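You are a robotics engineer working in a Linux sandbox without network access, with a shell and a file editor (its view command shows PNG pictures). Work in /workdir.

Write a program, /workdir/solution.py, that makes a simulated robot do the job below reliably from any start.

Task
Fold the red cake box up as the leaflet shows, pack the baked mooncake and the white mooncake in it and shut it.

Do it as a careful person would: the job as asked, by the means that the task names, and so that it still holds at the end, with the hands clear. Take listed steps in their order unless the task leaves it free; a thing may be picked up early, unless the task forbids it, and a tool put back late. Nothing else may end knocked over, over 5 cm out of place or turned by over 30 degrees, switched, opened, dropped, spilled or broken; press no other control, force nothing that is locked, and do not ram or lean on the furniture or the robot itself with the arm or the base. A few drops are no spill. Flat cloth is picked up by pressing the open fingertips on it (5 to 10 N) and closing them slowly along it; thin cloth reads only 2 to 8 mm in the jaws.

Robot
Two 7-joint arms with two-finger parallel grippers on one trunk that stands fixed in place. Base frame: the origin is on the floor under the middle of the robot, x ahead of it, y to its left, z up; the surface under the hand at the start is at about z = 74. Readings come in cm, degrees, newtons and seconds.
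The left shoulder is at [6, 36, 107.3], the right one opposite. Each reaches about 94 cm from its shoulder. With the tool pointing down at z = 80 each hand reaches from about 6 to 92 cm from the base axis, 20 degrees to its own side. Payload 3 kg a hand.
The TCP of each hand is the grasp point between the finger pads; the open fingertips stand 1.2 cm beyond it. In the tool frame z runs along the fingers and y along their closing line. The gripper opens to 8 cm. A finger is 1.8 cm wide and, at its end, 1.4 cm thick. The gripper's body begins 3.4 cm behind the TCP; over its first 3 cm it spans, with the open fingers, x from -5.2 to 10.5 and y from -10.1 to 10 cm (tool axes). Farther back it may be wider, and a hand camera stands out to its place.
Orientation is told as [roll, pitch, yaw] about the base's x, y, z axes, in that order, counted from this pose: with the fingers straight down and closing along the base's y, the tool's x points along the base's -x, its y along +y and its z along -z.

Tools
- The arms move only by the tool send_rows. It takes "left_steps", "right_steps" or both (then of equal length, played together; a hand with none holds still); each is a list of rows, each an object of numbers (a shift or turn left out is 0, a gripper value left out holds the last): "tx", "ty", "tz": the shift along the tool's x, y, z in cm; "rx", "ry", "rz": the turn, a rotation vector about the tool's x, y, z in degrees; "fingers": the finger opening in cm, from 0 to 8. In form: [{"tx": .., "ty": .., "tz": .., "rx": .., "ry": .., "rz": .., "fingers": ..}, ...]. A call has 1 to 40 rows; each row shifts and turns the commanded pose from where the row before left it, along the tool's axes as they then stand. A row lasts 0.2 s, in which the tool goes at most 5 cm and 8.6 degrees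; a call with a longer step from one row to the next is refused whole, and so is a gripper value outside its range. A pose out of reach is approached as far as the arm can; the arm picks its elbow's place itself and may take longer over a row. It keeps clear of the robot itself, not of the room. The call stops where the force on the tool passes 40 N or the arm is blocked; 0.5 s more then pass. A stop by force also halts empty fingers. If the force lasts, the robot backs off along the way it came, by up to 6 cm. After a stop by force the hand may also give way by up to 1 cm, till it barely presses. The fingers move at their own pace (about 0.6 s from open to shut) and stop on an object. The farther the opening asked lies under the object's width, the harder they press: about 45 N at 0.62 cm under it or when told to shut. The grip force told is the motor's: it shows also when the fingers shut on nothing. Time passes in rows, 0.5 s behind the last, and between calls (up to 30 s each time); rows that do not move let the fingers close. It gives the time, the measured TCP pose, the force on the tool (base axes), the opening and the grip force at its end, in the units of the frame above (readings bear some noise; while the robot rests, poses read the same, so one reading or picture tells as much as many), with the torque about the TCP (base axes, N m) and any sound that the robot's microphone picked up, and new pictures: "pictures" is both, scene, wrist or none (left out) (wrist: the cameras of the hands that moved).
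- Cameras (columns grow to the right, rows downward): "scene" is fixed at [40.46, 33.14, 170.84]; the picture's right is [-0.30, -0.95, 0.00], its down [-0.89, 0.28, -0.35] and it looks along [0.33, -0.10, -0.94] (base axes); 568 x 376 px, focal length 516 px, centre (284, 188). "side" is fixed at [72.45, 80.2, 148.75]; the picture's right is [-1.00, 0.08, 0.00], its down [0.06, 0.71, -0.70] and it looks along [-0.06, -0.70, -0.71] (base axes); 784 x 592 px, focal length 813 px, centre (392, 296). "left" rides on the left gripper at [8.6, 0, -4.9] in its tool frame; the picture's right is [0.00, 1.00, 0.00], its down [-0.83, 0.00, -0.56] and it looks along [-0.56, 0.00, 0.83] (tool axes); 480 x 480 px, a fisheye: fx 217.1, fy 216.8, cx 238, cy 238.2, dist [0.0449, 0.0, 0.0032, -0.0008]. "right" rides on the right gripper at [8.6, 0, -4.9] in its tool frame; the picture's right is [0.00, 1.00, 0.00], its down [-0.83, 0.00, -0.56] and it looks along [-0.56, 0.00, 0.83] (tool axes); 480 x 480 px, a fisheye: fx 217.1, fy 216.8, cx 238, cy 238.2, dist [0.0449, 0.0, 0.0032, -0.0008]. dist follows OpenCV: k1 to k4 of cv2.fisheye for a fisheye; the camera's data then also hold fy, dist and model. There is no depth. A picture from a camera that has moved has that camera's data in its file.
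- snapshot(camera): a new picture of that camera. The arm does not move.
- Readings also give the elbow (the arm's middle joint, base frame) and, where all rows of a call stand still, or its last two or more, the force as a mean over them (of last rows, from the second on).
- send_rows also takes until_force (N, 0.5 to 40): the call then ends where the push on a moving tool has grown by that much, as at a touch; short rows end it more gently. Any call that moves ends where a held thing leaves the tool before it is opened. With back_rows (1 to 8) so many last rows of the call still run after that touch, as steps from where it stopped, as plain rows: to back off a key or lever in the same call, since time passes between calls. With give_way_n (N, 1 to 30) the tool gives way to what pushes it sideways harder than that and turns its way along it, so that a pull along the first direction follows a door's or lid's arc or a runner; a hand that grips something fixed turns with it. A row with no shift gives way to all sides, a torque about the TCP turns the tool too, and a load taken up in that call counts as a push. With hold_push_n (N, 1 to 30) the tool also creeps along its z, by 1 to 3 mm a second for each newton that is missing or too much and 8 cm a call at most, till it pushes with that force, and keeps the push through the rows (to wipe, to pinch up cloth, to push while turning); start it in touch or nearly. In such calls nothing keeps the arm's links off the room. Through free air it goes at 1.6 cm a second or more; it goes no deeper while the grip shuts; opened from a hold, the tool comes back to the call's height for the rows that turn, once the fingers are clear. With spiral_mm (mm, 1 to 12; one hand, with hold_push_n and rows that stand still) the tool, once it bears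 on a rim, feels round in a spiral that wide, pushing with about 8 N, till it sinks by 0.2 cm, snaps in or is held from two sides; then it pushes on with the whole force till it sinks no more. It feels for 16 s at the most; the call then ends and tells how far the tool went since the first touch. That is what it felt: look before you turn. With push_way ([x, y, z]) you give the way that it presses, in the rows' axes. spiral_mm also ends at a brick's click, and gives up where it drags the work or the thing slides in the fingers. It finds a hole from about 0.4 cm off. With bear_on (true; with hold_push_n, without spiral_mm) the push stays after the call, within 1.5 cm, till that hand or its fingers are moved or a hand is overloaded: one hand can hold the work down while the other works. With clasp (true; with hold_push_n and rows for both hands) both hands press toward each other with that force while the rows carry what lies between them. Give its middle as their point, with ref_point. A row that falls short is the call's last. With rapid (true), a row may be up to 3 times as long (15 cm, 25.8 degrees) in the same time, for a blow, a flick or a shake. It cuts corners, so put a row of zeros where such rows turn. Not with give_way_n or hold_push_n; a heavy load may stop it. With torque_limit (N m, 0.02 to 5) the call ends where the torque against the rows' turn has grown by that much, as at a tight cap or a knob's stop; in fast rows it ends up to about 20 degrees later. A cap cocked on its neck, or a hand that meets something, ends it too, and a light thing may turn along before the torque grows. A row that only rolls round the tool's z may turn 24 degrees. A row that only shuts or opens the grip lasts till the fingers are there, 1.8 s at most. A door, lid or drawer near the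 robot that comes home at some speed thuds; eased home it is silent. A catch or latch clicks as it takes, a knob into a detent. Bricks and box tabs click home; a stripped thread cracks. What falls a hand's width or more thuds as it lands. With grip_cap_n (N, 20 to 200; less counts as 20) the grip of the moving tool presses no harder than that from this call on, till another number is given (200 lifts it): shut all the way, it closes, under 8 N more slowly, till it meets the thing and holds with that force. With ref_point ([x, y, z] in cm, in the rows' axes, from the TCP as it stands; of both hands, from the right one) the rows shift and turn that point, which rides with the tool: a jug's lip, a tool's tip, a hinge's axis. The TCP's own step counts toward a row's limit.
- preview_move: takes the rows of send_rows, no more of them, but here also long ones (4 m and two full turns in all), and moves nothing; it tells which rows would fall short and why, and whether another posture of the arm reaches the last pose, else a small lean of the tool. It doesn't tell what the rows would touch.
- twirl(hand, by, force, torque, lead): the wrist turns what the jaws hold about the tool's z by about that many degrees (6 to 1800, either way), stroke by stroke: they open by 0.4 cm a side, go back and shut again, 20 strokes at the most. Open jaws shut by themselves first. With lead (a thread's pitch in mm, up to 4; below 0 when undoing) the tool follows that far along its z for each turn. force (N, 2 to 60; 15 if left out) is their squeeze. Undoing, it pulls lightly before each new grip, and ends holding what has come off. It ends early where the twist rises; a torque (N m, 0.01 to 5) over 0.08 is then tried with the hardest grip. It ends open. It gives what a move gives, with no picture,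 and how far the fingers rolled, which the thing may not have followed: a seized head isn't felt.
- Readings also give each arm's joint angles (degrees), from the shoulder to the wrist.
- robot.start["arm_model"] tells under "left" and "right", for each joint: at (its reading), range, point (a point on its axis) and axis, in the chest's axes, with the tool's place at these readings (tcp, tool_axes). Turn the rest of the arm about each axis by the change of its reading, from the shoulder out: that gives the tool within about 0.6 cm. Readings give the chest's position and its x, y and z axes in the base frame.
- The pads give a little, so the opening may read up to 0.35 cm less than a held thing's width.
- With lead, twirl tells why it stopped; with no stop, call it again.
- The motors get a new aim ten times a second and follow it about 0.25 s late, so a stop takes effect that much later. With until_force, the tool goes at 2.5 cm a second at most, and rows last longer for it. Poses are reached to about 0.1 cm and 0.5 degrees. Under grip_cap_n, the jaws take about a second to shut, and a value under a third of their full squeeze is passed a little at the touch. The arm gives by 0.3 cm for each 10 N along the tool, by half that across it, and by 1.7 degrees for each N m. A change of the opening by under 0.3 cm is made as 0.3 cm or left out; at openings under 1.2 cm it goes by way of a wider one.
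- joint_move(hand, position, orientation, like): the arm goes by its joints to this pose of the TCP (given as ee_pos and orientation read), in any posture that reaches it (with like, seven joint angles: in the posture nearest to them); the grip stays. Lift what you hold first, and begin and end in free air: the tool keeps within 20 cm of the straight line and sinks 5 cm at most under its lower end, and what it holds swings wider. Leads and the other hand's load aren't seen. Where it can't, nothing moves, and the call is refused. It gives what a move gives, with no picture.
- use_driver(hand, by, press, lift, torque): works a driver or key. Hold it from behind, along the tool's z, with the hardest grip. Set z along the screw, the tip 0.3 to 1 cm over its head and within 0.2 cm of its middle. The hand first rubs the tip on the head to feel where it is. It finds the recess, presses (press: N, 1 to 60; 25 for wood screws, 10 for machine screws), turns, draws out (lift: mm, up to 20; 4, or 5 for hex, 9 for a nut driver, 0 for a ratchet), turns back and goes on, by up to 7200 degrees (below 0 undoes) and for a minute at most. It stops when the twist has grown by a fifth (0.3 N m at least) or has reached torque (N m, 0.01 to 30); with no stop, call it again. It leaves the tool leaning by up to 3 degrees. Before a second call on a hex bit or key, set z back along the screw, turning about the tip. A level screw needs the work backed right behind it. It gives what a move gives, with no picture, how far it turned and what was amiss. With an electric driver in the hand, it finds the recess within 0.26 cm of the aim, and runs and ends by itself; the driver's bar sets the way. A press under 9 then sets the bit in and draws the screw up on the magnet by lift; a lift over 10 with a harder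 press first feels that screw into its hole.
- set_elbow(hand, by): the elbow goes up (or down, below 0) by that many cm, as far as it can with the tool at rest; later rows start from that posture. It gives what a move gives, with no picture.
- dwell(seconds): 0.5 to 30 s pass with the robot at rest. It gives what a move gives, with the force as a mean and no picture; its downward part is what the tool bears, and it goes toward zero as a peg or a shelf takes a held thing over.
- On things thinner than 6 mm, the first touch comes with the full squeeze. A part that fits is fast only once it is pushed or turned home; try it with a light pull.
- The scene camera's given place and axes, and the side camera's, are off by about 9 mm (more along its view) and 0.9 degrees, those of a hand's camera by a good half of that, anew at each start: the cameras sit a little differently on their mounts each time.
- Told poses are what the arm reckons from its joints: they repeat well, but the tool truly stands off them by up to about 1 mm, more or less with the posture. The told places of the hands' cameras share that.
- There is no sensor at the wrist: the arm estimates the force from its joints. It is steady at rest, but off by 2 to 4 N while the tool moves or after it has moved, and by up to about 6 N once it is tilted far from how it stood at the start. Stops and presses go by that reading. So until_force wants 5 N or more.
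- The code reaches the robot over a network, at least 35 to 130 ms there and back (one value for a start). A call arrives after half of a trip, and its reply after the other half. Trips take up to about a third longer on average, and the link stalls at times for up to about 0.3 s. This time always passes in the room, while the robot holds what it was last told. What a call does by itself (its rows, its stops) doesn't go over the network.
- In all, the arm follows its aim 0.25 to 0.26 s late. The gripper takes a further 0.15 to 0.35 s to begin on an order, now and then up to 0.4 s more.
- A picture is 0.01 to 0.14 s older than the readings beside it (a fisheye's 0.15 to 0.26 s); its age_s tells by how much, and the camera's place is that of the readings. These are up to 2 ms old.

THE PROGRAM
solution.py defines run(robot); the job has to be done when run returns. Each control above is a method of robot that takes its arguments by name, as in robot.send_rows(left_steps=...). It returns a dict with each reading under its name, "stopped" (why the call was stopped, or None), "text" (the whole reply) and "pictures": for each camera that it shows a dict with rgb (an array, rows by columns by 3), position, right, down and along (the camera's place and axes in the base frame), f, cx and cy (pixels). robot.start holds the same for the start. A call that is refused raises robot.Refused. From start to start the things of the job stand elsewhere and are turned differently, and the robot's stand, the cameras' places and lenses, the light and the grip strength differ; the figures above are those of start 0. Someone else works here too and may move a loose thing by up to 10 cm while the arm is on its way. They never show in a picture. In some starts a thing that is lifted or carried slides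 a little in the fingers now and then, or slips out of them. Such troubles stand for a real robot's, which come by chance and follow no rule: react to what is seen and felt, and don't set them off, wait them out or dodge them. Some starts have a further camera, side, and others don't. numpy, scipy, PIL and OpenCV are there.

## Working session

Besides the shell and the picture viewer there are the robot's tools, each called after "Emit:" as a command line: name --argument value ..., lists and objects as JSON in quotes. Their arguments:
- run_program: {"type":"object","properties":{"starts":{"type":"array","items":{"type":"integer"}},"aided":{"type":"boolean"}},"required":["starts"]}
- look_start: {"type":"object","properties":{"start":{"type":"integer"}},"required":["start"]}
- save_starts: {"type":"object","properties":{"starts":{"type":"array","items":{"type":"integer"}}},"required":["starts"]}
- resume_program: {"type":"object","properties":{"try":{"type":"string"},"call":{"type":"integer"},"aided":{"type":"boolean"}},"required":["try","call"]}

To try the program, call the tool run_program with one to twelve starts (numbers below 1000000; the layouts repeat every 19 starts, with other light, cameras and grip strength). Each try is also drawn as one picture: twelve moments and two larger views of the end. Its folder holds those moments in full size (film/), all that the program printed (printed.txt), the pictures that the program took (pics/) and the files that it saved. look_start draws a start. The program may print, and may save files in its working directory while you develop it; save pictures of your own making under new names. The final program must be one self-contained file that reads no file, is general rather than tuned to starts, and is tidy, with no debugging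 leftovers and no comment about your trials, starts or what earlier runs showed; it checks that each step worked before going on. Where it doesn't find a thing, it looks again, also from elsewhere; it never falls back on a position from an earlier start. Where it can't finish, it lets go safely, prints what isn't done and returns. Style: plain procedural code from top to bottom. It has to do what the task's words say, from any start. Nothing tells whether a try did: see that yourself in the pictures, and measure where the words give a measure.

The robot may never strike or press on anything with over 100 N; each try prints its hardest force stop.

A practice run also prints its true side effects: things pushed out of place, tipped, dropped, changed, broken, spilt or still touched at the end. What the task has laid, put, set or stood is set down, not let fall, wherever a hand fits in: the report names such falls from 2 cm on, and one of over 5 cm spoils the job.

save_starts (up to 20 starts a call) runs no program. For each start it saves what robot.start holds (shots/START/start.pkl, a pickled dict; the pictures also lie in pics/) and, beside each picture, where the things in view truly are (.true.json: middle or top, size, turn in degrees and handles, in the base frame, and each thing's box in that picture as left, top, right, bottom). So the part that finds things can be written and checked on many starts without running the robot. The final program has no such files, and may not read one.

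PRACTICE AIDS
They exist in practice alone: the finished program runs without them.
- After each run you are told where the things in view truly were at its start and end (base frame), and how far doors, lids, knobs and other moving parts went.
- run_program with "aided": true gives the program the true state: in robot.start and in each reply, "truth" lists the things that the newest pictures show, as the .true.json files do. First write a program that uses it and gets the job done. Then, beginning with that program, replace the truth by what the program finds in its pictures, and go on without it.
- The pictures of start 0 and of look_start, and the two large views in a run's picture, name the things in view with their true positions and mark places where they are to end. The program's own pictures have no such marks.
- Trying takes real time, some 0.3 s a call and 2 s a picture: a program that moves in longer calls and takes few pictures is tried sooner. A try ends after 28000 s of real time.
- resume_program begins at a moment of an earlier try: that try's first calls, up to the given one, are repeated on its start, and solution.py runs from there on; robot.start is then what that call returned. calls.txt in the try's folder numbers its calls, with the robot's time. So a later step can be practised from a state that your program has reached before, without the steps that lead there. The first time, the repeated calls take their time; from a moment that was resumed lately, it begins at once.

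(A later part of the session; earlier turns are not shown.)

```bash
cd /workdir; cat s/f_place.py s/g_fold.py
```

```text
# ---------------------------------------------------------------- bringing the box to its places

def middle_of(state):
    return np.array([state['x'], state['y'], S['table']])


def placed(middle, yaw):
    return {**S['box'], 'x': middle[0], 'y': middle[1], 'yaw': yaw}


def room(state):
    """How far the box would be from the nearest cake that is still to be packed."""
    points = model(state)[1][:, :2]
    return min((np.linalg.norm(points - cake[:2], axis=1).min() for cake in S['cakes'].values()), default=99)


def reach(hand, p):
    return np.linalg.norm((p - SHOULDER[hand])[:2])


def station(front, inside, spot=0.0, ahead=0.0, inward=20.0):
    """The box with its front that way and its middle that far inside the edge, the part at u = spot handy for both
    arms. The right hand has to get as far as ahead of that part and inward of the edge."""
    for s in np.arange(80, -20, -0.5):
        work = S['edge'] * S['out'] + s * S['along']
        if (work - 8 * S['out'])[0] < 53 and reach('right', work + ahead * S['along'] - inward * S['out']) < 76:
            goal = placed(work - inside * S['out'] - spot * front, bearing(front))
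            if room(goal) > 7.5:
                return goal
    raise Trouble('there is no room to work at the edge of the table')


def passage(goal):
    """The box's states on its way to the goal. It turns near the table's edge and clear of the cakes."""
    a, b = middle_of(S['box']), middle_of(goal)
    turn = wrap(goal['yaw'] - S['box']['yaw'])
    count = int(abs(turn) / 3 + np.linalg.norm(b - a) / 1.5) + 2
    pivot = (a + b) / 2
    if abs(turn) > 50:
        pivot += 2 * S['out'] + abs((b - a) @ S['along']) / 2 * S['along']
    margin = min(7.5, room(S['box']) - 0.2)
    for back in range(0, 20, 2):
        bends = np.array([a, pivot - back * S['along'], b])
        way = [placed([np.interp(t, [0, 0.5, 1], bends[:, k]) for k in (0, 1)],
                      S['box']['yaw'] + turn * np.interp(t, [0.2, 0.8], [0, 1])) for t in sweep(0, 1, 1 / count)]
        if min(map(room, way)) > margin:
            break
    return way


def riding(pose, way):
    """The poses of a hand that keeps this hold of the box while the box goes through these states."""
    turns = [rot(Z, state['yaw'] - S['box']['yaw']) for state in way]
    return [(middle_of(state) + turn @ (pose[0] - at(0)), turn @ pose[1]) for state, turn in zip(way, turns)]


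def easiest(holds, way):
    """Of several holds (hand, point, axes, ...), the one that strains its arm least all the way."""
    return min(holds, key=lambda hold: max(strain(hold[0], *pose) for pose in riding(hold[1:3], [S['box'], *way])))


def drag(goal):
    """Draws the flat blank over the table under two fingertips on a side panel, where they can turn it best."""
    way, v = passage(goal), axes()[1]
    side = side_toward(-S['out'])
    point = at(0, side * (FLOOR_V + 2.4), CARD)
    hand, _, R = easiest([(h, point, stance(x, -x, 26)) for h in HANDS for x in (v, -v)], way)
    travel({OTHER[hand]: rest_pose(OTHER[hand])}, 28)
    hold(hand, point, R, 8, 14)
    seen = rough_fit([picture('scene')], S['box'])
    if np.linalg.norm(middle_of(seen) - at(0)) > 2:
        S['box'] = seen
    else:
        poses, S['box'] = riding(S['aim'][hand], way), goal
        go(hand, poses, step=0.8, turn=2)
    lift([hand])


def grip_side(hand, side, camera, a=0.0, lean=0.0, press=0.0, upright=91):
    """Takes a side wall from above, sets it upright (or to that angle) and bears down on it."""
    outward, hinge = side * axes()[1], at(a, side * FLOOR_V, CARD / 2)

    def pose(angle, height):
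        turn = rot(np.cross(Z, outward), 90 - angle)
        R = turn @ stance(camera, camera, lean)
        return hinge + height * turn[:, 2] - TIP * R[:, 2], R

    angle = np.clip(S['box']['side', side] - 3, 70, upright)
    travel({hand: (*pose(angle, 6), 3.6)})
    go(hand, [pose(angle, 2)], until_force=10)
    go(hand, [(*pose(angle, 2), 0.0)] * 7, grip_cap_n=40)
    if not 0.1 < jaws(hand)[0] < 0.8:
        raise Trouble('the %s hand missed the side wall' % hand)
    go(hand, [pose(upright, 2), pose(upright, 2 - press / STIFFNESS)], step=0.3, turn=4)


def slide(goal):
    """Slides the box by a side wall."""
    way, u = passage(goal), axes()[0]
    holds = [(h, at(0, side * FLOOR_V, 3), stance(x), side) for h in HANDS for side in (1, -1) for x in (u, -u)]
    hand, _, R, side = easiest(holds, way)
    travel({OTHER[hand]: rest_pose(OTHER[hand])}, 28)
    grip_side(hand, side, R[:, 0])
    poses, S['box'] = riding(S['aim'][hand], way), goal
    go(hand, poses)
    let_go(hand)


def bring(front, inside, spot=0.0, slack=0.9, **limits):
    """Drags or slides the box till it stands at that station."""
    for _ in range(6):
        goal = station(front, inside, spot, **limits)
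        off = middle_of(goal) + spot * front - at(spot)
        if abs(off @ S['out']) < slack and abs(off @ S['along']) < 2.5 and axes()[0] @ front > cos(4):
            return
        if min(S['box'][name] for name in SIDES) > 55:
            slide(goal)
        else:
            drag(goal)
        look()
    raise Trouble('the box does not get to its place')


def lengthwise():
    """The way along the table's edge that is nearer to the way the box's front faces."""
    return S['along'] * (1 if axes()[0] @ S['along'] > 0 else -1)


# ---------------------------------------------------------------- folding

def edge_at(point, outward, lean):
    """The pose, leaning outward, at which the inner edge of the fingertips is at the point."""
    R = stance(outward, outward, lean)
    return point - TIP * R[:, 2] + FINGER_HALF * R[:, 0], R


def pusher(hinge, outward, length, angle, lean, grab):
    """The pose at which both fingers bear on the outside of a panel that stands at that angle."""
    radial, normal = outward * cos(angle) + Z * sin(angle), outward * sin(angle) - Z * cos(angle)
    edge = hinge + length * radial + grab * (stance(outward, outward, lean)[:, 2] if angle < 90 - lean else -radial)
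    gap = CARD / 2 + (2 * FINGER_HALF * max(0, -sin(angle + lean)) if angle > 90 else 0)
    return edge_at(edge + gap * normal, outward, lean)


def come_in(hand, pose, offset, width):
    """Comes down beside a pose and then moves in to it."""
    travel({hand: (pose[0] + offset, pose[1], width)})
    go(hand, [pose], step=0.8)


def stand_by(hand):
    """Moves a hand out of the way of the other, which is about to hold the box."""
    p, R = S['aim'][hand]
    go(hand, [(p + 10 * SIGN[hand] * S['out'], R)])


def crease_right(kind, spot, hook, hinge, length, width):
    """Holds the right panel of a pair flat and tips the rest of the box up, which starts that panel's crease."""
    left = side_toward(S['out'])
    outward = left * axes()[1]
    stand_by('left')
    hold('right', at(spot, -left * (hinge + 2.1), CARD), stance(-outward, -outward, 26), width, 20)
    pivot = at(hook, -left * hinge, CARD / 2)

    def arc(angle):
        return pusher(pivot, outward, 2 * hinge + length, angle, 35, 1.8)

    come_in('left', arc(-2), 2.5 * outward, 2.5)
    go('left', [arc(angle) for angle in sweep(-2, 46, 3)])
    attempt({'left': [arc(angle) for angle in (*sweep(46, 64, 3), 64)]})
    go('left', [arc(angle) for angle in sweep(55, 28, 3)], step=1.5)
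    go('right', [shifted('right', 1.0 * Z), shifted('right', 4 * Z - 1.5 * outward)], step=0.5)
    go('left', [arc(angle) for angle in sweep(28, -2, 3)] + [(arc(-2)[0] + 3 * outward, arc(-2)[1])])
    S['box'][kind, -left] = 28
    look((kind, left), (kind, -left))
    if S['box'][kind, -left] < 17:
        raise Trouble('the right %s has not begun to fold' % kind)


def overfold(hand, kind, spot, hinge, length, width, last):
    """Folds the panel on this hand's side far past upright, so that it springs back to about upright."""
    side = side_toward(SIGN[hand] * S['out'])
    outward, now = side * axes()[1], S['box'][kind, side]
    raised = hand == 'right' or now > 20

    def arc(angle):
        lean = 35 if hand == 'left' else np.interp(angle, [20, 80], [18, 28])
        grab = np.interp(angle, [20, 50, 120], [0.85 if raised else 1.6, 0.34 * length, 0.31 * length])
        return pusher(at(spot, side * hinge, CARD / 2), outward, length, angle, lean, grab)

    first = max(now - 12, 20) if raised else -2
    come_in(hand, arc(first), (1.5 if raised else 2) * outward, width)
    go(hand, [arc(angle) for angle in sweep(first, 135, 6)])
    attempt({hand: [arc(angle) for angle in (*sweep(135, last, 4), last)]}, until_force=22)
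    go(hand, [arc(angle) for angle in sweep(last - 10, 68, 8)])
    S['box'][kind, side] = 85


def fold_pair(kind, spot, hook, hinge, length, width, last, enough):
    """Folds up both sides or both wings. The left one overhangs the table's edge."""
    left = side_toward(S['out'])
    if S['box'][kind, -left] < 17:
        crease_right(kind, spot, hook, hinge, length, width)
    todo = [hand for hand in HANDS if S['box'][kind, left * SIGN[hand]] < enough]
    if todo:
        stand_by(todo[0])
    for hand in todo:
        holder = OTHER[hand]
        away = left * SIGN[holder] * axes()[1]
        lean = 8 if S['box'][kind, left * SIGN[holder]] > 40 else 21
        hold(holder, at(spot * 0.95, 0, CARD) + 5 * away, stance(away, away, lean), width + 1.5, 16, 8)
        overfold(hand, kind, spot, hinge, length, width, last)
        lift(HANDS)
        if hand != todo[-1]:
            go(holder, [shifted(holder, 8 * away)])
    look((kind, 1), (kind, -1))
    if min(S['box'][kind, side] for side in (1, -1)) < enough:
        raise Trouble('a %s does not stand up' % kind)


def fold_sides():
    bring(lengthwise(), FLOOR_V + 0.5)
    fold_pair('side', 0.0, -3.5, FLOOR_V, WALL, 6.0, 160, 68)


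def ear_peg(end, side, angle, R):
    """Where the shut fingers stand to hold an ear at that angle."""
    u, v = axes()
    radial, normal = end * u * cos(angle) - side * v * sin(angle), end * u * sin(angle) + side * v * cos(angle)
    height = np.interp(angle, [20, 100], [1.7, 3.0])
    radius = np.interp(angle, [10, 60, 90, 150], [5.5, 4.2, 3.8, 3.3])
    thick = np.interp(angle, [20, 90], [1.4, 1.9])
    gap = CARD / 2 + FINGER_HALF * abs(normal @ unit(R[:, 0] * [1, 1, 0])) + thick * abs(normal @ R[:, 1])
    hinge = at(end * EAR_U, side * (FLOOR_V + height / np.tan(np.radians(S['box']['side', side]))), height)
    return hinge + radius * radial + gap * normal - TIP * R[:, 2], R


def ear(end, side):
    return 'front ear' if end > 0 else 'back ear', side


def sweep_ear(hand, end, side, R, first, last):
    travel({hand: (*ear_peg(end, side, first, R), 0.0)}, 8.5)
    go(hand, [ear_peg(end, side, angle, R) for angle in (*sweep(first, last, 10), last, last, *sweep(last, 70, 12))])
    go(hand, [shifted(hand, 4 * Z)])
    S['box'][ear(end, side)] = 85


def fold_ears():
    """Each hand takes the ears on its side while the other holds the opposite wall. Where the table stands askew to
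    the robot, each takes the ears at one end instead, while the other holds down the opposite end."""
    bring(lengthwise(), FLOOR_V + 0.5, slack=2.5)
    (u, v), askew = axes(), S['along'][1] > sin(22)
    for hand in HANDS:
        holder, side, end = OTHER[hand], side_toward(SIGN[hand] * S['out']), SIGN[hand] * round(u @ S['along'])
        ears, away = ([(end, 1), (end, -1)], end * u) if askew else ([(1, side), (-1, side)], side * v)
        ears, R = [pair for pair in ears if S['box'][ear(*pair)] < 50], stance(away, away, 15 if askew else 20)
        if not ears:
            continue
        travel({holder: rest_pose(holder)}, 28)
        travel({hand: (ear_peg(*ears[0], -45, R)[0] + 6 * Z, R, 0.0)}, 8)
        if askew:
            hold(holder, at(-14.8 * end, 0, CARD), stance(away, -away, 22), 8, 20)
        else:
            camera = min((u, -u), key=lambda x: abs(wrist_turn(holder, at(0, -side * FLOOR_V), stance(x))[1]))
            grip_side(holder, -side, camera, press=15, upright=70)
        for pair in ears:
            sweep_ear(hand, *pair, R, -45, 162)
        let_go(holder, 8 if askew else 3.6)
    look(*SIDES, *EARS)
    if min(S['box'][name] for name in EARS) < 50:
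        raise Trouble('an ear is not folded in')


def roll_front():
    """Lifts the overhanging front wall, rolls its inner half over the ears and presses the tabs home."""
    bring(S['out'], FLOOR_U + 0.3, slack=0.6, ahead=-FLOOR_V, inward=11)
    u, v = axes()
    far = side_toward(S['along'])
    held = far if reach('right', at(-3.8, far * FLOOR_V)) < 72 else -far

    def roller(a, z, tilt, width):
        R = stance(-held * v, u, tilt)
        return at(a, -3 * held, z) + width / 2 * (u * cos(tilt) - Z * sin(tilt)) - TIP * R[:, 2], R, width

    stand_by('left')
    grip_side('right', held, -u, -3.8, 20, 12)
    come_in('left', roller(17, -2.7, 40, 3), 2.5 * u, 3)
    go('left', [roller(a, z, 40, 3) for a, z in ((16.5, 0), (15.2, 2.6), (13.3, 4.7), (10.1, 6.3), (7.3, 6.3), (4.5, 6))],
       step=0.7)
    go('left', [roller(3.6, 5.2, 38, 4.05), roller(3.4, 4.5, 32, 4.0)], step=0.2, turn=2)
    let_go('right')
    go('right', [shifted('right', 6 * Z - 8 * u)])
    S['box'] = placed(at(-0.8), S['box']['yaw'])
    for pose in ((4.2, 3.7, 24, 3.6), (3.2, 3, 15, 3.7), (3.4, 2, 7, 3.45), (3.9, 1.3, 0, 2.9), (4.3, 1.1, 0, 2.5),
                 (4.7, 1.1, 0, 2.1), (5.1, 1.1, 0, 1.7), (5.5, 1.1, 0, 1.3)):
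        attempt({'left': [roller(*pose)] * 3}, step=0.3, turn=3, grip_cap_n=200)
    p, R, _ = roller(5.7, 1.1, 0, 1.1)
    attempt({'left': [(p, R, 0.0)] * 6})
    pinched = jaws('left')[0]
    let_go('left')
    if not 0.6 < pinched < 1.3:
        raise Trouble('the inner wall has not come down')
    go('left', [(at(5.6, 0, 8), R, 0.0)] * 4)
    go('left', [(at(5.6, 0, 5.8), R)], step=0.3)
    lift(['left'])
    S['box'].update(front=90, top=81, inner=98)
    S['box'].update({(kind, side): 90 for kind in ('side', 'front ear') for side in (1, -1)})
    look('front', 'top', 'inner')
    if S['box']['front'] < 80 or S['box']['top'] + S['box']['inner'] < 140:
        raise Trouble('the front wall does not hold')


def fold_wings():
    bring(-S['along'], WING_V + 0.5, WING_U)
    fold_pair('wing', WING_U, WING_U, WING_V, SKIRT, 2.5, 175, 84)


def fold_flap():
    """Folds the flap up to a right angle only: it has to keep enough spring to hold the lid shut."""
    bring(-S['out'], 0.5 - FLAP_U, inward=20)
    u = axes()[0]

    def arc(angle):
        return pusher(at(FLAP_U, 0, CARD / 2), -u, SKIRT, angle, 35, np.interp(angle, [0, 20, 75], [1.7, 1.2, 1.0]))

    stand_by('left')
    hold('right', at(-17.2, 0, CARD), stance(u, u, 24), 7, 25)
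    come_in('left', arc(-2), -2 * u, 5)
    go('left', [arc(angle) for angle in (*sweep(-2, 95, 7), 95, *sweep(95, 35, 8))] + [(arc(35)[0] - 2 * u, arc(35)[1])])
    lift(HANDS)
    S['box']['flap'] = 47
    look('flap')
    if S['box']['flap'] < 33:
        raise Trouble('the flap is not folded up')


def lid_point(back, lid, distance):
    """The point on the lid's mid-plane that far from its hinge, at these angles of back wall and lid."""
    return at(-FLOOR_U - WALL * cos(back) - distance * cos(back + lid), 0,
              CARD / 2 + WALL * sin(back) + distance * sin(back + lid))


def hang_lid():
    """Brings the box to where the back wall and the lid overhang the table's edge."""
    bring(-S['out'], FLOOR_U + 1.0, slack=0.6, inward=24)


def raise_back():
    """Folds the back ears till they clear the back wall, and swings that wall up by the lid's flap."""
    hang_lid()
    u = axes()[0]

    def arc(back):
        lid = np.clip(back, 0, 12)
        return pusher(lid_point(back, lid, LID), -u, 2.0, back + lid + 50, 48, 0)

    stand_by('left')
    hold('right', at(6.3, 0, WALL + CARD), stance(u, u, 45), 8, 20)
    for side in (1, -1):
        sweep_ear('left', -1, side, stance(-u, -u, 5), 62, 180)
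    come_in('left', arc(-2), -3.5 * u, 6)
    go('left', [arc(back) for back in (*sweep(-2, 90, 3.7), 90, *sweep(90, 22, 5))], step=2)
    go('left', [shifted('left', -8 * u)])
    lift(['right'])
    S['box'].update(back=37, lid=2)
    look('back', 'lid')
    if S['box']['back'] + S['box']['lid'] < 28:
        raise Trouble('the back wall has not come up')
```

```bash
cd /workdir; cat s/h_pack.py; cat w/devw.py; cat w/mk2.sh w/sum.sh w/lg.sh
```

```text
# ---------------------------------------------------------------- packing

def reaching(hand, p):
    """The hand's most upright stance, its camera on the far side, in which the arm gets to that point."""
    outward = unit((p - SHOULDER[hand]) * [1, 1, 0])
    for lean in range(0, 43, 2):
        R = stance(outward, -outward, lean)
        if np.linalg.norm(p - HAND_LENGTH * R[:, 2] - 8.8 * R[:, 0] - SHOULDER[hand]) < 71.2:
            break
    return R, lean


def view_of(hand, p):
    """A picture from high over a point."""
    outward = unit((p - SHOULDER[hand]) * [1, 1, 0])
    place = np.array([*p[:2], S['table'] + 22]) - 14 * outward
    travel({hand: (place, stance(outward, -outward, 20), 7.5)}, 22)
    return picture(hand)


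def find_cake(cake):
    """Where the cake is now, seen from above by the nearer hand, which stays there; and that hand."""
    guess = S['cakes'][cake]
    for wide in (False, True, True):
        if wide:
            travel({hand: rest_pose(hand) for hand in HANDS}, 35)
            guess = spot_cake(picture('scene'), cake, guess, 45)[1]
        hand = min(HANDS, key=lambda h: reach(h, guess))
        travel({OTHER[hand]: rest_pose(OTHER[hand])}, 28)
        view = view_of(hand, guess)
        score, place = spot_cake(view, cake, guess, 14)
        if score > 0.5:
            S['cakes'][cake] = spot_cake(view, cake, place, 2, footing(view, place))[1]
            return hand
    raise Trouble('the %s mooncake is not to be seen' % cake)


def footing(view, place):
    """How high over the table a cake stands there: on its board, on the bare table or on the box's floor."""
    ring = np.array([[place[:2] + 3.9 * heading(angle)[:2] for angle in range(0, 360, 10)]])
    if inside_box(place):
        return CARD
    return 0.0 if is_wood(colours(view, ring)).mean() > 0.7 else BOARD


def inside_box(place):
    u, v = axes()
    return abs((place - at(0)) @ u) < 4 and abs((place - at(0)) @ v) < 6.3


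def pinch(hand):
    """Shuts the jaws on a cake just firmly enough to carry it."""
    pose, width = S['aim'][hand], 5.22
    for _ in range(4):
        attempt({hand: [(*pose, width + 0.55)] * 6})
        attempt({hand: [(*pose, width)] * 6})
        if jaws(hand)[1] > 2.6:
            return
        width -= np.clip((3.8 - jaws(hand)[1]) / 27, 0.05, 0.13)
    raise Trouble('the jaws did not meet the cake')


def pick(hand, cake):
    """Takes the cake a little above its middle, and gives the hand's lean."""
    for _ in range(3):
        place = S['cakes'][cake]
        R, lean = reaching(hand, place + GRIP_RISE * Z)
        p = place + GRIP_RISE * Z - PAD * R[:, 2]
        travel({hand: (p - 6 * R[:, 2], R, 7.6)}, 7)
        score, seen = spot_cake(picture(hand), cake, place, 11, place[2] - S['table'] - CAKE_HEIGHT / 2)
        if score < 0.45:
            break
        S['cakes'][cake] = seen
        if np.linalg.norm(seen - place) < 1.2:
            go(hand, [(p + seen - place - 4 * R[:, 2], R), (p + seen - place, R)], until_force=8)
            pinch(hand)
            return lean
    raise Trouble('the %s mooncake is not where it was' % cake)


def set_down(hand, slot, tilt):
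    """Sets the held cake on its far edge, rolls it flat and lets go."""
    far = side_toward(S['along']) * axes()[1]
    R = stance(far, -far, min(tilt, 6))
    height = CAKE_HEIGHT / 2 + GRIP_RISE

    def rolled(angle):
        pads = slot + (CAKE_RADIUS * (1 - cos(angle)) + height * sin(angle)) * far
        return pads + (CAKE_RADIUS * sin(angle) + height * cos(angle)) * Z - PAD * R[:, 2], R

    first = max(tilt - 6, 0)
    p = rolled(first)[0]
    go(hand, [shifted(hand, 1.5 * Z)], step=0.6)
    go(hand, route(hand, p, R, 0, 10)[:1], step=2)
    go(hand, [pose[:2] for pose in route(hand, p, R, 0, 10)], step=2.5, turn=5)
    go(hand, [(p + 0.5 * Z, R)], step=1)
    attempt({hand: [rolled(angle) for angle in (first, *sweep(first, 0, 4))]}, step=0.25)
    attempt({hand: [(*S['aim'][hand], 6.2)] * 5})
    go(hand, [(S['aim'][hand][0] + 8 * Z, R, 6.2)], step=1.5)


def pack(cake):
    hand = find_cake(cake)
    if not inside_box(S['cakes'][cake]):
        far = side_toward(S['along'])
        taken = [(place - at(0)) @ axes()[1] for place in S['packed'].values()]
        slot = at(-0.17, 3.6 * (-np.sign(taken[0]) if taken else -far), CARD)
        set_down(hand, slot, pick(hand, cake))
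        S['cakes'][cake] = slot
        look()
        score, place = max((spot_cake(view, cake, at(0), 12, CARD) for view in S['views']), key=lambda pair: pair[0])
        if score < 0.4 or not inside_box(place):
            raise Trouble('the %s mooncake is not in the box' % cake)
        S['cakes'][cake] = place
    S['packed'][cake] = S['cakes'].pop(cake)


# ---------------------------------------------------------------- shutting

def backer(back, lid, lean, distance):
    """The pose at which the corner of the hand's body bears on the lid's outside, that far from its hinge."""
    u = axes()[0]
    R = stance(-u, -u, lean)
    corner = lid_point(back, lid, distance) - CARD / 2 * (u * sin(back + lid) + Z * cos(back + lid))
    return corner - R @ BODY_CORNER, R


def backed(lid, lean=0.0):
    """As backer, with the fingers against the upright back wall as well."""
    overhang = -BODY_CORNER[0] - FINGER_HALF
    return backer(90, lid, lean, (overhang - 0.2 * cos(lean) + CARD / 2 * cos(lid + lean)) / sin(lid + lean))


def tucker(lid, flap, lean):
    """The pose at which the fingertips hold the flap at that angle to the lid."""
    u, slope = axes()[0], 90 - lid - flap
    gap = CARD / 2 + 2 * FINGER_HALF * max(0, sin(slope + 90 - lean))
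    edge = lid_point(90, lid, LID) + 2.4 * (u * cos(slope) + Z * sin(slope)) + gap * (Z * cos(slope) - u * sin(slope))
    return edge_at(edge, u, lean)


def shut():
    """The left hand swings the back wall and the lid over while the right holds the front and tucks the flap in."""
    hang_lid()
    u = axes()[0]
    stand_by('left')
    hold('right', at(7.32, 0, 4.67), stance(u, u, 30), 8, 15)
    first = min(S['box']['back'] + S['box']['lid'] / 2, 55) - 11
    come_in('left', backer(first, 0, 52, 6), -5 * u, 6)
    go('left', [backer(back, 3, np.interp(back, [40, 90], [52, 20]), 6) for back in sweep(first, 90, 5)], step=1.2)
    go('left', [backer(90, 18, 12, 6), backer(90, 28, 8, 5.8)], step=0.5)
    go('right', [edge_at(at(a, 0, z), u, lean) for a, z, lean in ((6.6, 5.1, 35), (6.9, 4.9, 42), (6.85, 4, 45))],
       step=0.4, turn=4)
    go('left', [backed(42), backed(52), backed(63, -3)], step=0.3)
    go('right', [edge_at(at(10, 0, 4.3), u, 45), edge_at(at(10, 0, 11.3), u, 48), tucker(63, 32, 48)], step=1.5)
    go('right', [tucker(63, flap, np.interp(flap, [60, 107], [48, 22])) for flap in (*sweep(32, 108, 4), 108, 108)],
       step=0.4, turn=4)
    for lid, flap in ((67, 108), (71, 106), (75, 103)):
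        move({'left': [backed(lid, -6)], 'right': [tucker(lid, flap, 22)]}, step=0.3)
    go('right', [shifted('right', 2.5 * u + 0.5 * Z), shifted('right', 2.5 * u + 3.5 * Z), edge_at(at(3.8, 0, 9), u, 25)],
       step=1)
    attempt({'right': [edge_at(at(3.8, 0, 5.6), u, 25)]}, step=0.3, until_force=14)
    go('right', [shifted('right', 0.8 * Z), shifted('right', 7 * Z + 3 * u)], step=0.8)
    go('left', [shifted('left', 3 * Z - 0.5 * u), shifted('left', 10 * Z - 8 * u)], step=1)
    S['box'].update(back=88, lid=92, flap=87)
    look('back', 'lid')
    if S['box']['back'] + S['box']['lid'] < 170:
        raise Trouble('the lid does not stay shut')


# ---------------------------------------------------------------- the job

# Each step: what it does, how, and the creases that may stand at any angle when it has gone wrong.
STEPS = (('finding the blank', survey, None),
         ('folding the sides up', fold_sides, SIDES + EARS),
         ('folding the ears in', fold_ears, SIDES + EARS),
         ('rolling the front wall over', roll_front, SIDES + FRONT),
         ("folding the lid's wings up", fold_wings, WINGS),
         ("folding the lid's flap up", fold_flap, ['flap']),
         ('raising the back wall', raise_back, BACK),
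         ('packing the baked mooncake', lambda: pack('baked'), BACK),
         ('packing the white mooncake', lambda: pack('white'), BACK),
         ('shutting the lid', shut, BACK))


def carry_out(step, creases):
    """Does a step, trying again from a new look after any trouble. Gives the last trouble if it never worked."""
    fault = None
    for _ in range(3):
        try:
            if fault and creases:
                look(*creases)
            step()
            return None
        except (Trouble, S['robot'].Refused) as trouble:
            fault = str(trouble)
            retreat()
    return fault


def run(robot):
    S.update(robot=robot, reply=robot.start, table=74.0, mounts={}, cakes={}, packed={})
    S['out'], S['along'] = heading(90), heading(0)
    S['aim'] = {hand: measured(hand) for hand in HANDS}
    S['box'] = {'x': 55.0, 'y': 0.0, 'yaw': 0.0, **{name: 0.0 for name in CREASES}}
    for number, (_, step, creases) in enumerate(STEPS):
        fault = carry_out(step, creases)
        if fault:
            print('Not done: %s (%s).' % (', '.join(name for name, *_ in STEPS[number:]), fault))
            break
    else:
        print('The box is folded, packed and shut.')
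    attempt({hand: route(hand, *rest_pose(hand), 35) for hand in HANDS})


# ================================================================ development wrapper
import json, sys, time, traceback
np.set_printoptions(precision=2, suppress=True, linewidth=200)
D = {'T': {}, 'n': 0, 'last': {}, 'log': None}
TN = {'front': 'front wall', 'back': 'back wall', 'lid': 'lid', 'flap': 'lid flap', 'top': 'front wall top', 'inner': 'inner wall'}
def log(*a):
    if D['log'] is None: D['log'] = open('log.txt', 'w')
    print(*a, file=D['log']); D['log'].flush()
def note(r):
    t = r.get('truth')
    if t:
        for x in (t['things'] if isinstance(t, dict) and 'things' in t else t): D['T'][x['name']] = x
def extra(r):
    return ' / '.join(l for l in r['text'].split('\n') if not l.startswith(('left_', 'right_', 'chest', 'clock', 'stops so', 'left joints', 'right joints')))[:330]
def angles():
    return {''.join(w[0] for w in n[13:].split()): t['now'] for n, t in D['T'].items() if 'now' in t}
def true_box():
    b = D['T'].get('red cake box')
    if b is None: return S['box']['x'], S['box']['y'], S['box']['yaw'], 0, 0
    return b['centre'][0], b['centre'][1], wrap(b['yaw'] - 90), b['tilt'], b['centre'][2] - 74
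def stack():
    f, names = sys._getframe(3), []
    while f and f.f_code.co_name != 'carry_out':
        if f.f_code.co_name not in ('move', 'go', 'attempt', '<lambda>', '<genexpr>', '<listcomp>', 'call', 'wrapped'): names.append('%s' % f.f_code.co_name + (':%d' % f.f_lineno if not names else ''))
        f = f.f_back
    return '<'.join(names[:3])
def st(r, tag):
    x, y, yaw, tilt, z = true_box(); c = np.array([x, y, 74.0]); u, v = heading(yaw), heading(yaw + 90)
    o = '%d t%.0f %s' % (D['n'], r['clock'], tag)
    for h in HANDS:
        p = np.array(r[h + '_ee_pos']) - c; F = np.array(r[h + '_wrist_force'])
        if p[2] < 21: o += ' |%s %.2f %.2f %.2f F %.0f %.0f %.0f w%.2f g%.1f' % (h[0], p @ u, p @ v, p[2], F @ u, F @ v, F[2], r[h + '_grip_width'], r[h + '_gripper_force'])
    b = (round(x, 1), round(y, 1), round(yaw), round(tilt))
    if b != D.get('b'): o += ' |box %s %s y%s t%s' % b
    D['b'] = b
    ch = {k: a for k, a in angles().items() if abs(D['last'].get(k, 0) - a) > 0.9}
    D['last'].update(ch)
    log(o, ' '.join('%s=%.0f' % kv for kv in sorted(ch.items())), extra(r))
class Proxy:
    def __init__(self, robot): self.r = robot; self.Refused = robot.Refused; self.start = robot.start
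    def __getattr__(self, name):
        def call(*a, **k):
            D['n'] += 1; D['name'] = name
            try: r = getattr(self.r, name)(*a, **k)
            except self.Refused as e:
                log(D['n'], 'REFUSED', name, e); raise
            note(r)
            if name != 'snapshot': open('texts.txt', 'a').write('--- %d\n%s\n' % (D['n'], r['text']))
            def inner(): st(r, stack())
            if name != 'snapshot': inner()
            if name == 'send_rows' and (r['stopped'] or 'out of reach' in r['text']):
                log('     joints', *[(h, np.round(r[h + '_joint angles']).astype(int).tolist(), np.round(r[h + '_ee_pos'], 1).tolist()) for h in HANDS])
            return r
        return call
def short(name): return name if isinstance(name, str) else name[0].replace(' ', '') + '%+d' % name[1]
def compare(tag, creases=()):
    x, y, yaw, tilt, z = true_box(); b = S['box']
    log('  ==', tag, 'err %.2f %.2f yaw %.1f' % (b['x'] - x, b['y'] - y, wrap(b['yaw'] - yaw)), 'at %.1f %.1f %.0f' % (b['x'], b['y'], b['yaw']),
        ' '.join('%s=%.0f' % (short(n), b[n]) for n in creases), '| true', ' '.join('%s=%.0f' % kv for kv in sorted(angles().items()) if abs(kv[1]) > 2), '| share', D.get('share'))
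_look, _fit_box, _carry_out, _run, _Trouble = look, fit_box, carry_out, run, Trouble
def fit_box(*a, **k):
    r = _fit_box(*a, **k); D['share'] = round(float(r[1]), 2); return r
def look(*creases, **k):
    t = time.process_time(); before = dict(S['box'])
    try: return _look(*creases, **k)
    finally:
        import pickle; pickle.dump(dict(before=before, after=S['box'], creases=creases, views=S.get('views'), T=D['T'], mounts=S['mounts'], table=S['table']), open('look_%03d.pkl' % D['n'], 'wb'))
        compare('look cpu %.1f' % (time.process_time() - t), creases)
class Trouble(Exception):
    def __init__(self, text): super().__init__(text); log('  !! TROUBLE', text); D.setdefault('troubles', []).append('%d:%s' % (D['n'], str(text)[:60]))
def plain(x):
    if isinstance(x, np.ndarray): return {'np': x.tolist()}
    if isinstance(x, dict): return {'dict': [[list(k) if isinstance(k, tuple) else k, plain(v)] for k, v in x.items()]}
    if isinstance(x, (tuple, list)): return {'list': [plain(v) for v in x]}
    return x.item() if isinstance(x, np.generic) else x
def unplain(x):
    if not isinstance(x, dict): return x
    if 'np' in x: return np.array(x['np'])
    if 'list' in x: return [unplain(v) for v in x['list']]
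    return {tuple(k) if isinstance(k, list) else k: unplain(v) for k, v in x['dict']}
class Enough(BaseException): pass
def carry_out(step, creases):
    number = [s[1] for s in STEPS].index(step)
    if RESUME and number < RESUME['step']: return None
    if RESUME and number == RESUME['step']:
        S.update(unplain(RESUME['S'])); D['n'] = RESUME['call']; D['T'].update(RESUME['T']); note(S['reply'])
    json.dump({'step': number, 'call': D['n'], 'T': D['T'], 'S': plain({k: v for k, v in S.items() if k not in ('robot', 'reply', 'views')})}, open('state_%d.json' % number, 'w'))
    if number > LAST: raise Enough
    log('#### STEP', number, STEPS[number][0], 'after call', D['n'])
    fault = _carry_out(step, creases)
    if number == 0 and not fault:
        compare('survey'); log('  out', S['out'], 'edge', S['edge'], 'mounts', S['mounts'], 'table', S['table'])
    for c in CAKES:
        t = D['T'].get(c + ' mooncake'); mine = {**S['cakes'], **S['packed']}.get(c)
        if t and mine is not None and number in (0, 7, 8): log('  cake', c, 'err', mine - t['centre'], 'true', t['centre'], 'tilt', t['tilt'])
    return fault
def run(robot):
    note(robot.start)
    try: _run(Proxy(robot))
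    except Enough: print('stopped after step', LAST)
    except Exception: log(traceback.format_exc()); print(traceback.format_exc()[-600:])
    print('troubles', D.get('troubles'), 'calls', D['n'], 'clock %.0f' % S['reply']['clock'])
#!/bin/sh
# mk2.sh [LAST] | mk2.sh RUN STEP [LAST]
cd /workdir
cat s/a_head.py s/b_see.py s/c_find.py s/d_move.py s/e_look.py s/f_place.py s/g_fold.py s/h_pack.py w/devw.py > solution.py
if [ $# -ge 2 ]; then
  f=$(ls runs/$1*/state_$2.json)
  python - "$f" "${3:-99}" <<'P' >> solution.py
import json,sys
d=json.load(open(sys.argv[1])); print('RESUME =',repr(d)); print('LAST =',sys.argv[2]); print('resume',sys.argv[1].split('/')[1],'call',d['call'],file=sys.stderr)
P
else
  echo "RESUME = None; LAST = ${1:-99}" >> solution.py
fi
python -c "import ast;ast.parse(open('/workdir/solution.py').read())"
#!/bin/sh
# sum.sh RUN: looks, troubles and steps only
for d in /workdir/runs/$1_start*; do echo "=== $(basename $d)"; grep -E "^(####|  ==|  !!|  cake|Traceback)|stopped in|out of reach|REFUSED" $d/log.txt | sed -E 's/ \(the readings are from after the stop\)//; s/; the commanded pose is now the measured one//; s/approached as far as the arm can: //; s/\|[lr] [-0-9. ]+F[-0-9. ]+w[0-9.]+ g[-0-9.]+ //g; s/look cpu [0-9.]+ //' | cut -c1-${2:-210}; done
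#!/bin/sh
# lg.sh RUN START FROM TO [WIDTH]: compact log without routine lines
f=$(ls /workdir/runs/$1_start$2/log.txt)
awk -v a=${3:-0} -v b=${4:-9999} '{ if ($1 ~ /^[0-9]+$/) n=$1 } n>=a && n<=b' $f | grep -v -E "^[0-9]+ t[0-9]+ (travel|lift|hold|stand_by|let_go|retreat|come_in):[^ ]* (\|[lr] [-0-9. ]+F[-0-9. ]+w[0-9.]+ g[-0-9.]+ )*(\|box [-0-9. ]+y-?[0-9]+ t0 )? *$" | sed -E 's/ \(the readings are from after the stop\)//; s/; the commanded pose is now the measured one//; s/approached as far as the arm can: //; s/<[a-z_]+<[a-z_]+ / /' | cut -c1-${5:-260}
```

```bash
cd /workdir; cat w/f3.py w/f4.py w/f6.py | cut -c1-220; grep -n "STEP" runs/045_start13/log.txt
```

```text
def run(robot):
    begin(robot); c, u, v = S['box']; print(c, u)
    go('left', [shifted('left', np.array([0, 16., 4]))])
    grip_wall('right', at(-3.8, -FLOOR_V, 0.15), 88, -u, 20, press=0); st('grip')
    turn = 90 - np.degrees(np.arctan2(u[1], u[0]))
    slide_box('right', np.array([50, -19.0, 74]), turn); st('slid')
    go('right', [shifted('right', -0.4 * Z)], step=0.3); st('pressed')
    snap()
    c, u, v = true_box()
    P = lambda *a: roller(*a, 3.0, v)
    p, R, w = P(19.5, -2.7, 40, 3)
    travel('left', p, R, w)
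    go('left', [P(17.0, -2.7, 40, 3)], step=0.8); st('under')
    for k in [(16.5, 0, 40, 3), (15.2, 2.6, 40, 3), (13.3, 4.7, 40, 3), (10.1, 6.3, 40, 3), (7.3, 6.3, 40, 3), (4.5, 6.0, 40, 3)]:
        go('left', [P(*k)], step=0.7); st(str(k))
    snap()
    for k in [(3.6, 5.2, 38, 4.05), (3.4, 4.5, 32, 4.0)]:
        go('left', [P(*k)], step=0.3); st(str(k))
    snap()
    let_go('right'); go('right', [shifted('right', 6 * Z - 8 * u)]); st('free')
    for k in [(3.5, 3.7, 24, 3.6), (4.0, 2.8, 15, 2.9), (4.8, 2.2, 7, 2.0), (5.5, 2.0, 0, 1.3)]:
        go('left', [P(*k)], step=0.3, turn=3); st(str(k))
    snap()
    go('left', [P(5.65, 2.0, 0, 1.3)[:2] + (0,)] * 6, grip_cap_n=40); st('pinch')
    let_go('left'); st('let go')
    go('left', [shifted('left', 6 * Z + 6 * u)])
    snap()

def run(robot):
    begin(robot); c, u, v = true_box(); st('start')
    S['aim']['right'] = measured('right')
    P = lambda *a: roller(*a, 3.0, v)
    for k in [(3.2, 3.0, 15, 3.7), (3.4, 2.0, 7, 3.45), (3.9, 1.3, 0, 2.9), (4.3, 1.1, 0, 2.5), (4.7, 1.1, 0, 2.1), (5.1, 1.1, 0, 1.7), (5.5, 1.1, 0, 1.3)]:
        go('left', [P(*k)] * 3, step=0.3, turn=3, grip_cap_n=200); st(str(k))
    go('left', [P(5.7, 1.1, 0, 1.1)[:2] + (0,)] * 6); st('pinch')
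    snap()
    for k in [(5.7, 1.2, 6, 1.1), (5.7, 1.3, 12, 1.1), (5.7, 1.1, 0, 1.1)]:
        go('left', [P(*k)[:2]] * 3, step=0.3, turn=2); st(str(k))
    let_go('left'); st('let go')
    go('left', [shifted('left', 6 * Z + 6 * u)])
    snap()

def run(robot):
    begin(robot); c, u, v = true_box(); st('start')
    R = stance(v)
    travel('left', at(5.6, 0, 7.5), R, 0)
    go('left', [(at(5.6, 0, 5.9), R)], step=0.4); st('press'); print({k: x for k, x in S['reply'].items() if k not in ('text', 'truth', 'pictures') and not k.startswith(('left', 'right', 'chest'))})
    go('left', [shifted('left', 6 * Z), shifted('left', 10 * Z + 20 * u)])
    c, u, v = true_box()
    grip_wall('right', at(-2, -FLOOR_V, 0.15), 90, -u, 0, press=0); st('grip')
    slide_box('right', np.array([59, -11 - WING_V, 74]), -np.degrees(np.arctan2(u[1], u[0]))); st('slid')
    let_go('right'); c, u, v = true_box()
    hold('right', at(-18, -4.5), stance(-v, -v, 8), 6, 15); st('hold lid')
    H = at(WING_U, WING_V, 0.15)
    arc = lambda a: pusher(H, v, SKIRT, a, np.interp(a, [20, 80], [35, 20]), np.interp(a, [60, 120], [1.6, 1.2]))
    p, R = arc(-2)
    travel('left', p + 2 * v, R, 2.5)
    go('left', [arc(-2)], step=0.6); st('under')
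    for a0, a1 in [(0, 45), (45, 90), (90, 135), (135, 150), (150, 165), (165, 175)]:
        go('left', [arc(a) for a in np.linspace(a0, a1, 7)[1:]]); st('A %d' % a1)
    H = at(WING_U, -WING_V, 0.15)
    arc = lambda a: pusher(H, -v, SKIRT, a, np.interp(a, [20, 80], [18, 20]), np.interp(a, [20, 45], [0.8, 1.2]))
    p, R = arc(22)
    travel('right', p - 1.5 * v, R, 2.5, 7); st('at B')
    for a0, a1 in [(20, 45), (45, 90), (90, 135), (135, 165)]:
        go('right', [arc(a) for a in np.linspace(a0, a1, 7)[1:]]); st('B %d' % a1)
    snap()
    move({h: [pusher(at(WING_U, SIGN[h] * WING_V, 0.15), SIGN[h] * v, SKIRT, a, 20, 1.2) for a in np.linspace(160, 75, 12)] for h in HANDS}); st('open')
    move({h: [shifted(h, 10 * Z + SIGN[h] * 4 * v)] for h in HANDS}); st('up')
    snap()
1:#### STEP 0 finding the blank after call 0
23:#### STEP 1 folding the sides up after call 25
95:#### STEP 2 folding the ears in after call 102
136:#### STEP 3 rolling the front wall over after call 143
```

```bash
cd /workdir; for s in 13 0; do n=$(grep "STEP 3" runs/045_start$s/log.txt | awk '{print $NF}'); echo "=== $s from $n"; sh w/lg.sh 045 $s $((n+18)) $((n+70)) 230; done
```

```text
=== 13 from 143
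161 t368 grip_side:699<roll_front |r -4.28 -9.44 3.15 F 1 1 0 w3.65 g0.1  
162 t370 grip_side:700<roll_front |r -4.29 -9.33 3.17 F 1 2 1 w0.29 g41.1 |box 52.8 -19.2 y89 t0  
163 t372 grip_side:703<roll_front |r -4.40 -8.64 3.22 F 1 3 6 w0.29 g41.3 |box 52.7 -19.2 y90 t0 ls=91 
167 t391 roll_front:898 |l 7.76 2.55 6.00 F 8 3 2 w2.90 g0.1 |r -4.28 -8.67 3.22 F -8 -1 4 w0.32 g40.7 |box 52.7 -20.1 y92 t0 fw=92 iw=9 lfe=115 rfe=104 rs=71 wt=39 
168 t393 roll_front:900 |l 6.12 2.72 4.81 F 2 1 5 w4.03 g1.5 |r -4.27 -8.64 3.22 F -4 -0 5 w0.29 g40.8 |box 52.7 -19.7 y91 t0 lfe=101 rfe=110 rs=91 wt=88 
169 t395 let_go:512<roll_front |l 6.15 2.73 4.77 F 1 -1 4 w4.03 g0.7 |r -4.29 -8.64 3.24 F 1 1 -1 w3.60 g0.2 lfe=93 
170 t396 let_go:513<roll_front |l 6.15 2.76 4.75 F 1 -2 4 w4.03 g1.1 |r -5.79 -8.47 7.42 F 1 1 -1 w3.60 g0.0 fw=90 lfe=90 ls=89 wt=89 
171 t398 roll_front:902 |l 6.14 2.77 4.75 F 1 -1 4 w4.03 g0.8 |r -13.79 -8.28 13.49 F 2 1 -0 w3.60 g0.2  
172 t399 roll_front:906 |l 5.91 2.75 5.08 F 2 3 16 w3.68 g2.2 |r -13.78 -8.28 13.50 F 2 0 -0 w3.60 g0.0 iw=10 rfe=109 
173 t401 roll_front:906 |l 5.45 2.58 5.25 F 9 2 26 w3.65 g1.6 |r -13.35 -8.17 13.52 F 2 0 -0 w3.60 g0.0 |box 52.8 -20.1 y91 t0 iw=15 lfe=94 wt=87 
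174 t402 roll_front:906 |l 5.47 2.57 5.44 F 1 0 4 w3.36 g1.4 |r -12.91 -8.51 13.49 F -0 -0 1 w3.60 g0.1 |box 52.7 -20.5 y90 t0 rfe=102 wt=88 stopped in row 3 (left hand): the force on the tool passed its limit at 46 N
     joints ('left', [67, 44, -19, 102, 43, 32, 17], [50.1, -15.0, 79.4]) ('right', [-3, 19, 2, 126, 31, 39, -117], [61.2, -33.4, 87.5])
175 t405 roll_front:906 |l 5.38 2.85 2.46 F 0 -0 2 w2.90 g2.0 |r -13.20 -8.86 13.50 F -1 1 -1 w3.60 g0.1 |box 52.6 -20.0 y89 t0 iw=55 lfe=90 ls=90 rfe=91 wt=98 
176 t407 roll_front:906 |l 5.69 2.81 2.30 F 1 0 -1 w2.49 g1.7 |r -13.10 -8.86 13.50 F -1 1 -1 w3.60 g0.0 |box 52.6 -20.1 y89 t0 fw=88 iw=82 l=-1 ls=88 rfe=90 rs=88 wt=79 stopped in row 3 (left hand): the held thing left the tool
     joints ('left', [73, 51, -26, 96, 32, 41, 30], [49.9, -14.4, 76.3]) ('right', [-3, 19, 2, 126, 31, 39, -117], [61.2, -33.4, 87.5])
177 t408 roll_front:906 |l 5.81 2.81 2.32 F 1 -0 -1 w2.06 g2.1 |r -13.10 -8.86 13.50 F -1 0 -0 w3.60 g0.0 iw=84 wt=82 
178 t409 roll_front:906 |l 5.95 2.88 2.34 F -0 1 -1 w1.74 g8.2 |r -13.20 -8.76 13.50 F -1 1 -0 w3.60 g0.1 |box 52.7 -20.0 y89 t0 iw=92 wt=77 
179 t411 roll_front:906 |l 6.19 2.84 2.37 F -0 1 -2 w1.33 g0.1 |r -13.10 -8.86 13.50 F -1 1 -0 w3.60 g0.0 |box 52.6 -20.1 y89 t0 fw=90 iw=106 wt=71 stopped in row 3 (left hand): the held thing left the tool
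     joints ('left', [73, 50, -26, 97, 32, 41, 29], [49.9, -13.9, 76.4]) ('right', [-3, 19, 2, 126, 31, 39, -117], [61.2, -33.4, 87.5])
180 t412 roll_front:908 |l 6.30 2.87 2.34 F -0 2 2 w0.93 g41.3 |r -13.10 -8.86 13.50 F -1 1 -0 w3.60 g0.0 iw=108 wt=72 
181 t414 let_go:512<roll_front |l 6.30 2.87 2.34 F -1 1 -0 w3.62 g0.0 |r -13.10 -8.86 13.50 F -1 0 -0 w3.60 g0.0 wt=70 
183 t417 roll_front:913 |l 5.66 -0.12 8.00 F -1 0 -0 w0.00 g30.7 |r -13.10 -8.85 13.50 F 1 0 0 w3.60 g0.0  
184 t419 roll_front:914 |l 5.59 -0.18 6.42 F 2 4 10 w0.00 g29.8 |r -13.09 -8.84 13.52 F 1 0 0 w3.60 g0.1  
  == look cpu 1.6 err 0.08 -0.02 yaw -0.2 at 52.7 -20.1 89 front=91 top=-165 inner=-203 | true fw=90 iw=108 lbe=76 lfe=90 llw=18 ls=88 rbe=78 rfe=90 rs=88 wt=70 | share 0.81
  !! TROUBLE the front wall does not hold
195 t437 straighten:450<retreat  
196 t438 straighten:450<retreat  
200 t448 straighten:450  
  == look cpu 1.6 err 0.05 -0.01 yaw -0.1 at 52.6 -20.1 89 side+1=92 side-1=91 front=90 top=-175 inner=-193 | true fw=90 iw=108 lbe=76 lfe=90 llw=18 ls=88 rbe=78 rfe=90 rs=88 wt=70 | share 0.82
206 t461 grip_side:699 |r 0.01 -8.79 3.37 F 0 0 0 w3.62 g0.0  
207 t464 grip_side:700 |r -0.09 -8.80 3.37 F 0 -0 -0 w0.29 g40.7 |box 52.6 -20.0 y89 t1  
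208 t465 grip_side:703 |r -0.13 -8.68 3.39 F 1 0 0 w0.29 g41.5 |box 52.6 -20.0 y89 t0 ls=90 
209 t466 slide:714 |r -0.07 -8.56 3.39 F -1 1 1 w0.29 g41.3 |box 52.8 -19.1 y89 t0  
=== 0 from 282
300 t674 grip_side:699<roll_front |r -4.14 9.74 3.10 F 1 -1 -0 w3.56 g0.0  
301 t677 grip_side:700<roll_front |r -4.13 9.73 3.12 F 1 -1 -0 w0.29 g45.0 rs=70 
302 t679 grip_side:703<roll_front |r -4.16 8.58 3.30 F 1 1 7 w0.29 g45.0 |box 52.0 24.9 y135 t0 rs=91 
304 t692 travel:469 |l 21.49 -3.01 -2.76 F -1 0 1 w3.02 g0.0 |r -4.11 8.61 3.28 F -1 0 9 w0.29 g45.1 bw=3 
306 t700 roll_front:898 |l 7.37 -2.65 5.94 F 6 1 2 w3.06 g2.2 |r -4.13 8.64 3.27 F -4 -1 7 w0.29 g44.7 |box 52.7 24.6 y133 t0 fw=19 iw=8 lfe=95 rfe=97 wt=127 
307 t702 roll_front:900 |l 6.58 -2.65 4.43 F 3 1 3 w4.10 g1.0 |r -4.13 8.64 3.27 F -4 -1 7 w0.29 g45.1 fw=5 lfe=97 rfe=98 wt=150 
308 t704 let_go:512<roll_front |l 6.70 -2.70 4.44 F -1 1 3 w4.07 g0.0 |r -3.96 8.56 3.33 F 1 -0 1 w3.56 g0.1 |box 52.8 24.4 y133 t0 fw=2 lfe=93 ls=76 rfe=94 rs=79 wt=148 
309 t706 let_go:513<roll_front |l 6.72 -2.70 4.42 F -2 1 3 w4.07 g0.0 |r -5.47 8.50 7.60 F 0 -3 1 w3.56 g0.1 iw=7 lfe=92 rfe=92 rs=78 
310 t707 roll_front:902 |l 6.73 -2.69 4.42 F -1 1 3 w4.07 g0.1 |r -13.45 8.26 13.63 F -1 -3 1 w3.56 g0.0 fw=0 lfe=91 rfe=91 wt=147 
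311 t708 roll_front:906 |l 6.78 -2.71 4.03 F -1 2 2 w3.56 g0.0 |r -13.20 8.18 13.60 F -1 -2 1 w3.56 g0.1 |box 52.9 24.2 y133 t0 fw=2 rs=76 
312 t710 roll_front:906 |l 6.31 -2.63 3.64 F -1 0 4 w3.56 g0.0 |r -12.79 7.98 13.60 F -1 -2 1 w3.56 g0.1 |box 53.3 23.8 y132 t0 fw=3 lfe=96 rfe=96 wt=151 
313 t712 roll_front:906 |l 6.29 -2.67 2.96 F -2 0 4 w3.56 g0.0 |r -12.79 7.98 13.60 F -1 -2 1 w3.56 g0.1 fw=1 lfe=98 rfe=98 wt=156 
314 t713 roll_front:906 |l 6.61 -2.75 2.49 F -2 -1 3 w2.88 g0.3 |r -12.36 8.20 13.61 F -1 -2 2 w3.56 g0.1 |box 53.5 23.6 y133 t0 lfe=99 rfe=99 wt=158 
315 t714 roll_front:906 |l 6.63 -2.66 2.50 F -5 0 8 w2.63 g7.0 |r -12.42 8.28 13.60 F -1 -2 2 w3.56 g0.0 |box 53.5 23.7 y133 t0 fw=-2 lfe=98 
316 t715 roll_front:906 |l 6.72 -2.57 2.61 F -5 -1 12 w2.34 g9.2 |r -12.50 8.36 13.61 F -1 -2 2 w3.56 g0.2 |box 53.5 23.8 y133 t1 fw=-5 iw=8 lfe=96 rfe=96 
317 t716 roll_front:906 |l 6.65 -2.67 2.72 F -3 -0 15 w1.98 g11.5 |r -12.49 8.57 13.61 F -1 -2 1 w3.56 g0.0 |box 53.4 23.9 y134 t1 fw=-10 lfe=94 rfe=94 
318 t718 roll_front:906 |l 6.77 -2.52 2.85 F -3 3 17 w1.66 g17.0 |r -12.63 8.73 13.62 F -1 -2 2 w3.56 g0.1 |box 53.4 24.1 y134 t2 fw=-15 lfe=91 rfe=92 rs=75 
319 t719 roll_front:908 |l 6.90 -2.62 3.14 F -0 1 26 w1.12 g44.8 |r -12.70 8.67 13.63 F -1 -2 1 w3.56 g0.1 |box 53.3 24.1 y134 t2 fw=-17 lfe=90 rfe=90 
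320 t721 let_go:512<roll_front |l 6.92 -2.68 3.05 F -1 -1 2 w3.64 g0.3 |r -12.70 8.62 13.60 F -1 -2 1 w3.56 g0.1 |box 53.3 24.1 y134 t0 fw=-1 iw=4 lfe=89 ls=71 rfe=89 wt=147 
321 t723 let_go:513<roll_front |l 8.86 -2.77 7.53 F -2 -0 0 w3.64 g0.1 |r -10.65 8.58 13.59 F -1 -2 1 w3.56 g0.1 |box 54.7 22.6 y134 t0 iw=2 lfe=74 rfe=76 wt=95 
322 t724 roll_front:913 |l 8.34 0.27 7.88 F -1 2 0 w0.00 g33.2 |r -10.65 8.56 13.61 F -1 -2 0 w3.56 g0.0  
323 t726 roll_front:914 |l 8.32 0.31 5.65 F -1 1 1 w0.00 g33.3 |r -10.64 8.56 13.61 F -1 -2 0 w3.56 g0.0  
329 t739 straighten:450  
  == look cpu 1.7 err -0.09 0.02 yaw -0.6 at 54.6 22.6 133 front=9 top=79 inner=20 | true bw=4 lbe=73 lfe=74 ls=71 rbe=74 rfe=76 rs=74 wt=94 | share 0.87
  !! TROUBLE the front wall does not hold
335 t747 straighten:450<retreat  
336 t750 straighten:450<retreat  
339 t757 straighten:450  
  == look cpu 1.6 err -0.10 0.02 yaw -0.6 at 54.6 22.6 133 side+1=78 side-1=73 front=8 top=80 inner=-2 | true bw=4 lbe=73 lfe=74 ls=71 rbe=74 rfe=76 rs=74 wt=94 | share 0.83
346 t774 grip_side:699 |l -0.04 -9.68 3.20 F -1 1 0 w3.56 g0.0  
347 t777 grip_side:700 |l 0.11 -9.73 3.15 F -1 0 1 w0.29 g44.8 |box 54.6 22.6 y133 t0 ls=70 
348 t779 grip_side:703 |l 0.17 -8.58 3.35 F -2 0 -0 w0.29 g45.0 |box 54.7 22.6 y133 t0 fw=-0 ls=91 
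349 t780 slide:714 |l 0.13 -8.58 3.35 F -2 1 -0 w0.29 g45.3 |box 52.2 24.8 y135 t0  
350 t782 let_go:512 |l 0.08 -8.57 3.37 F -1 0 0 w3.56 g0.1 |box 52.2 24.9 y135 t0 ls=77 
```

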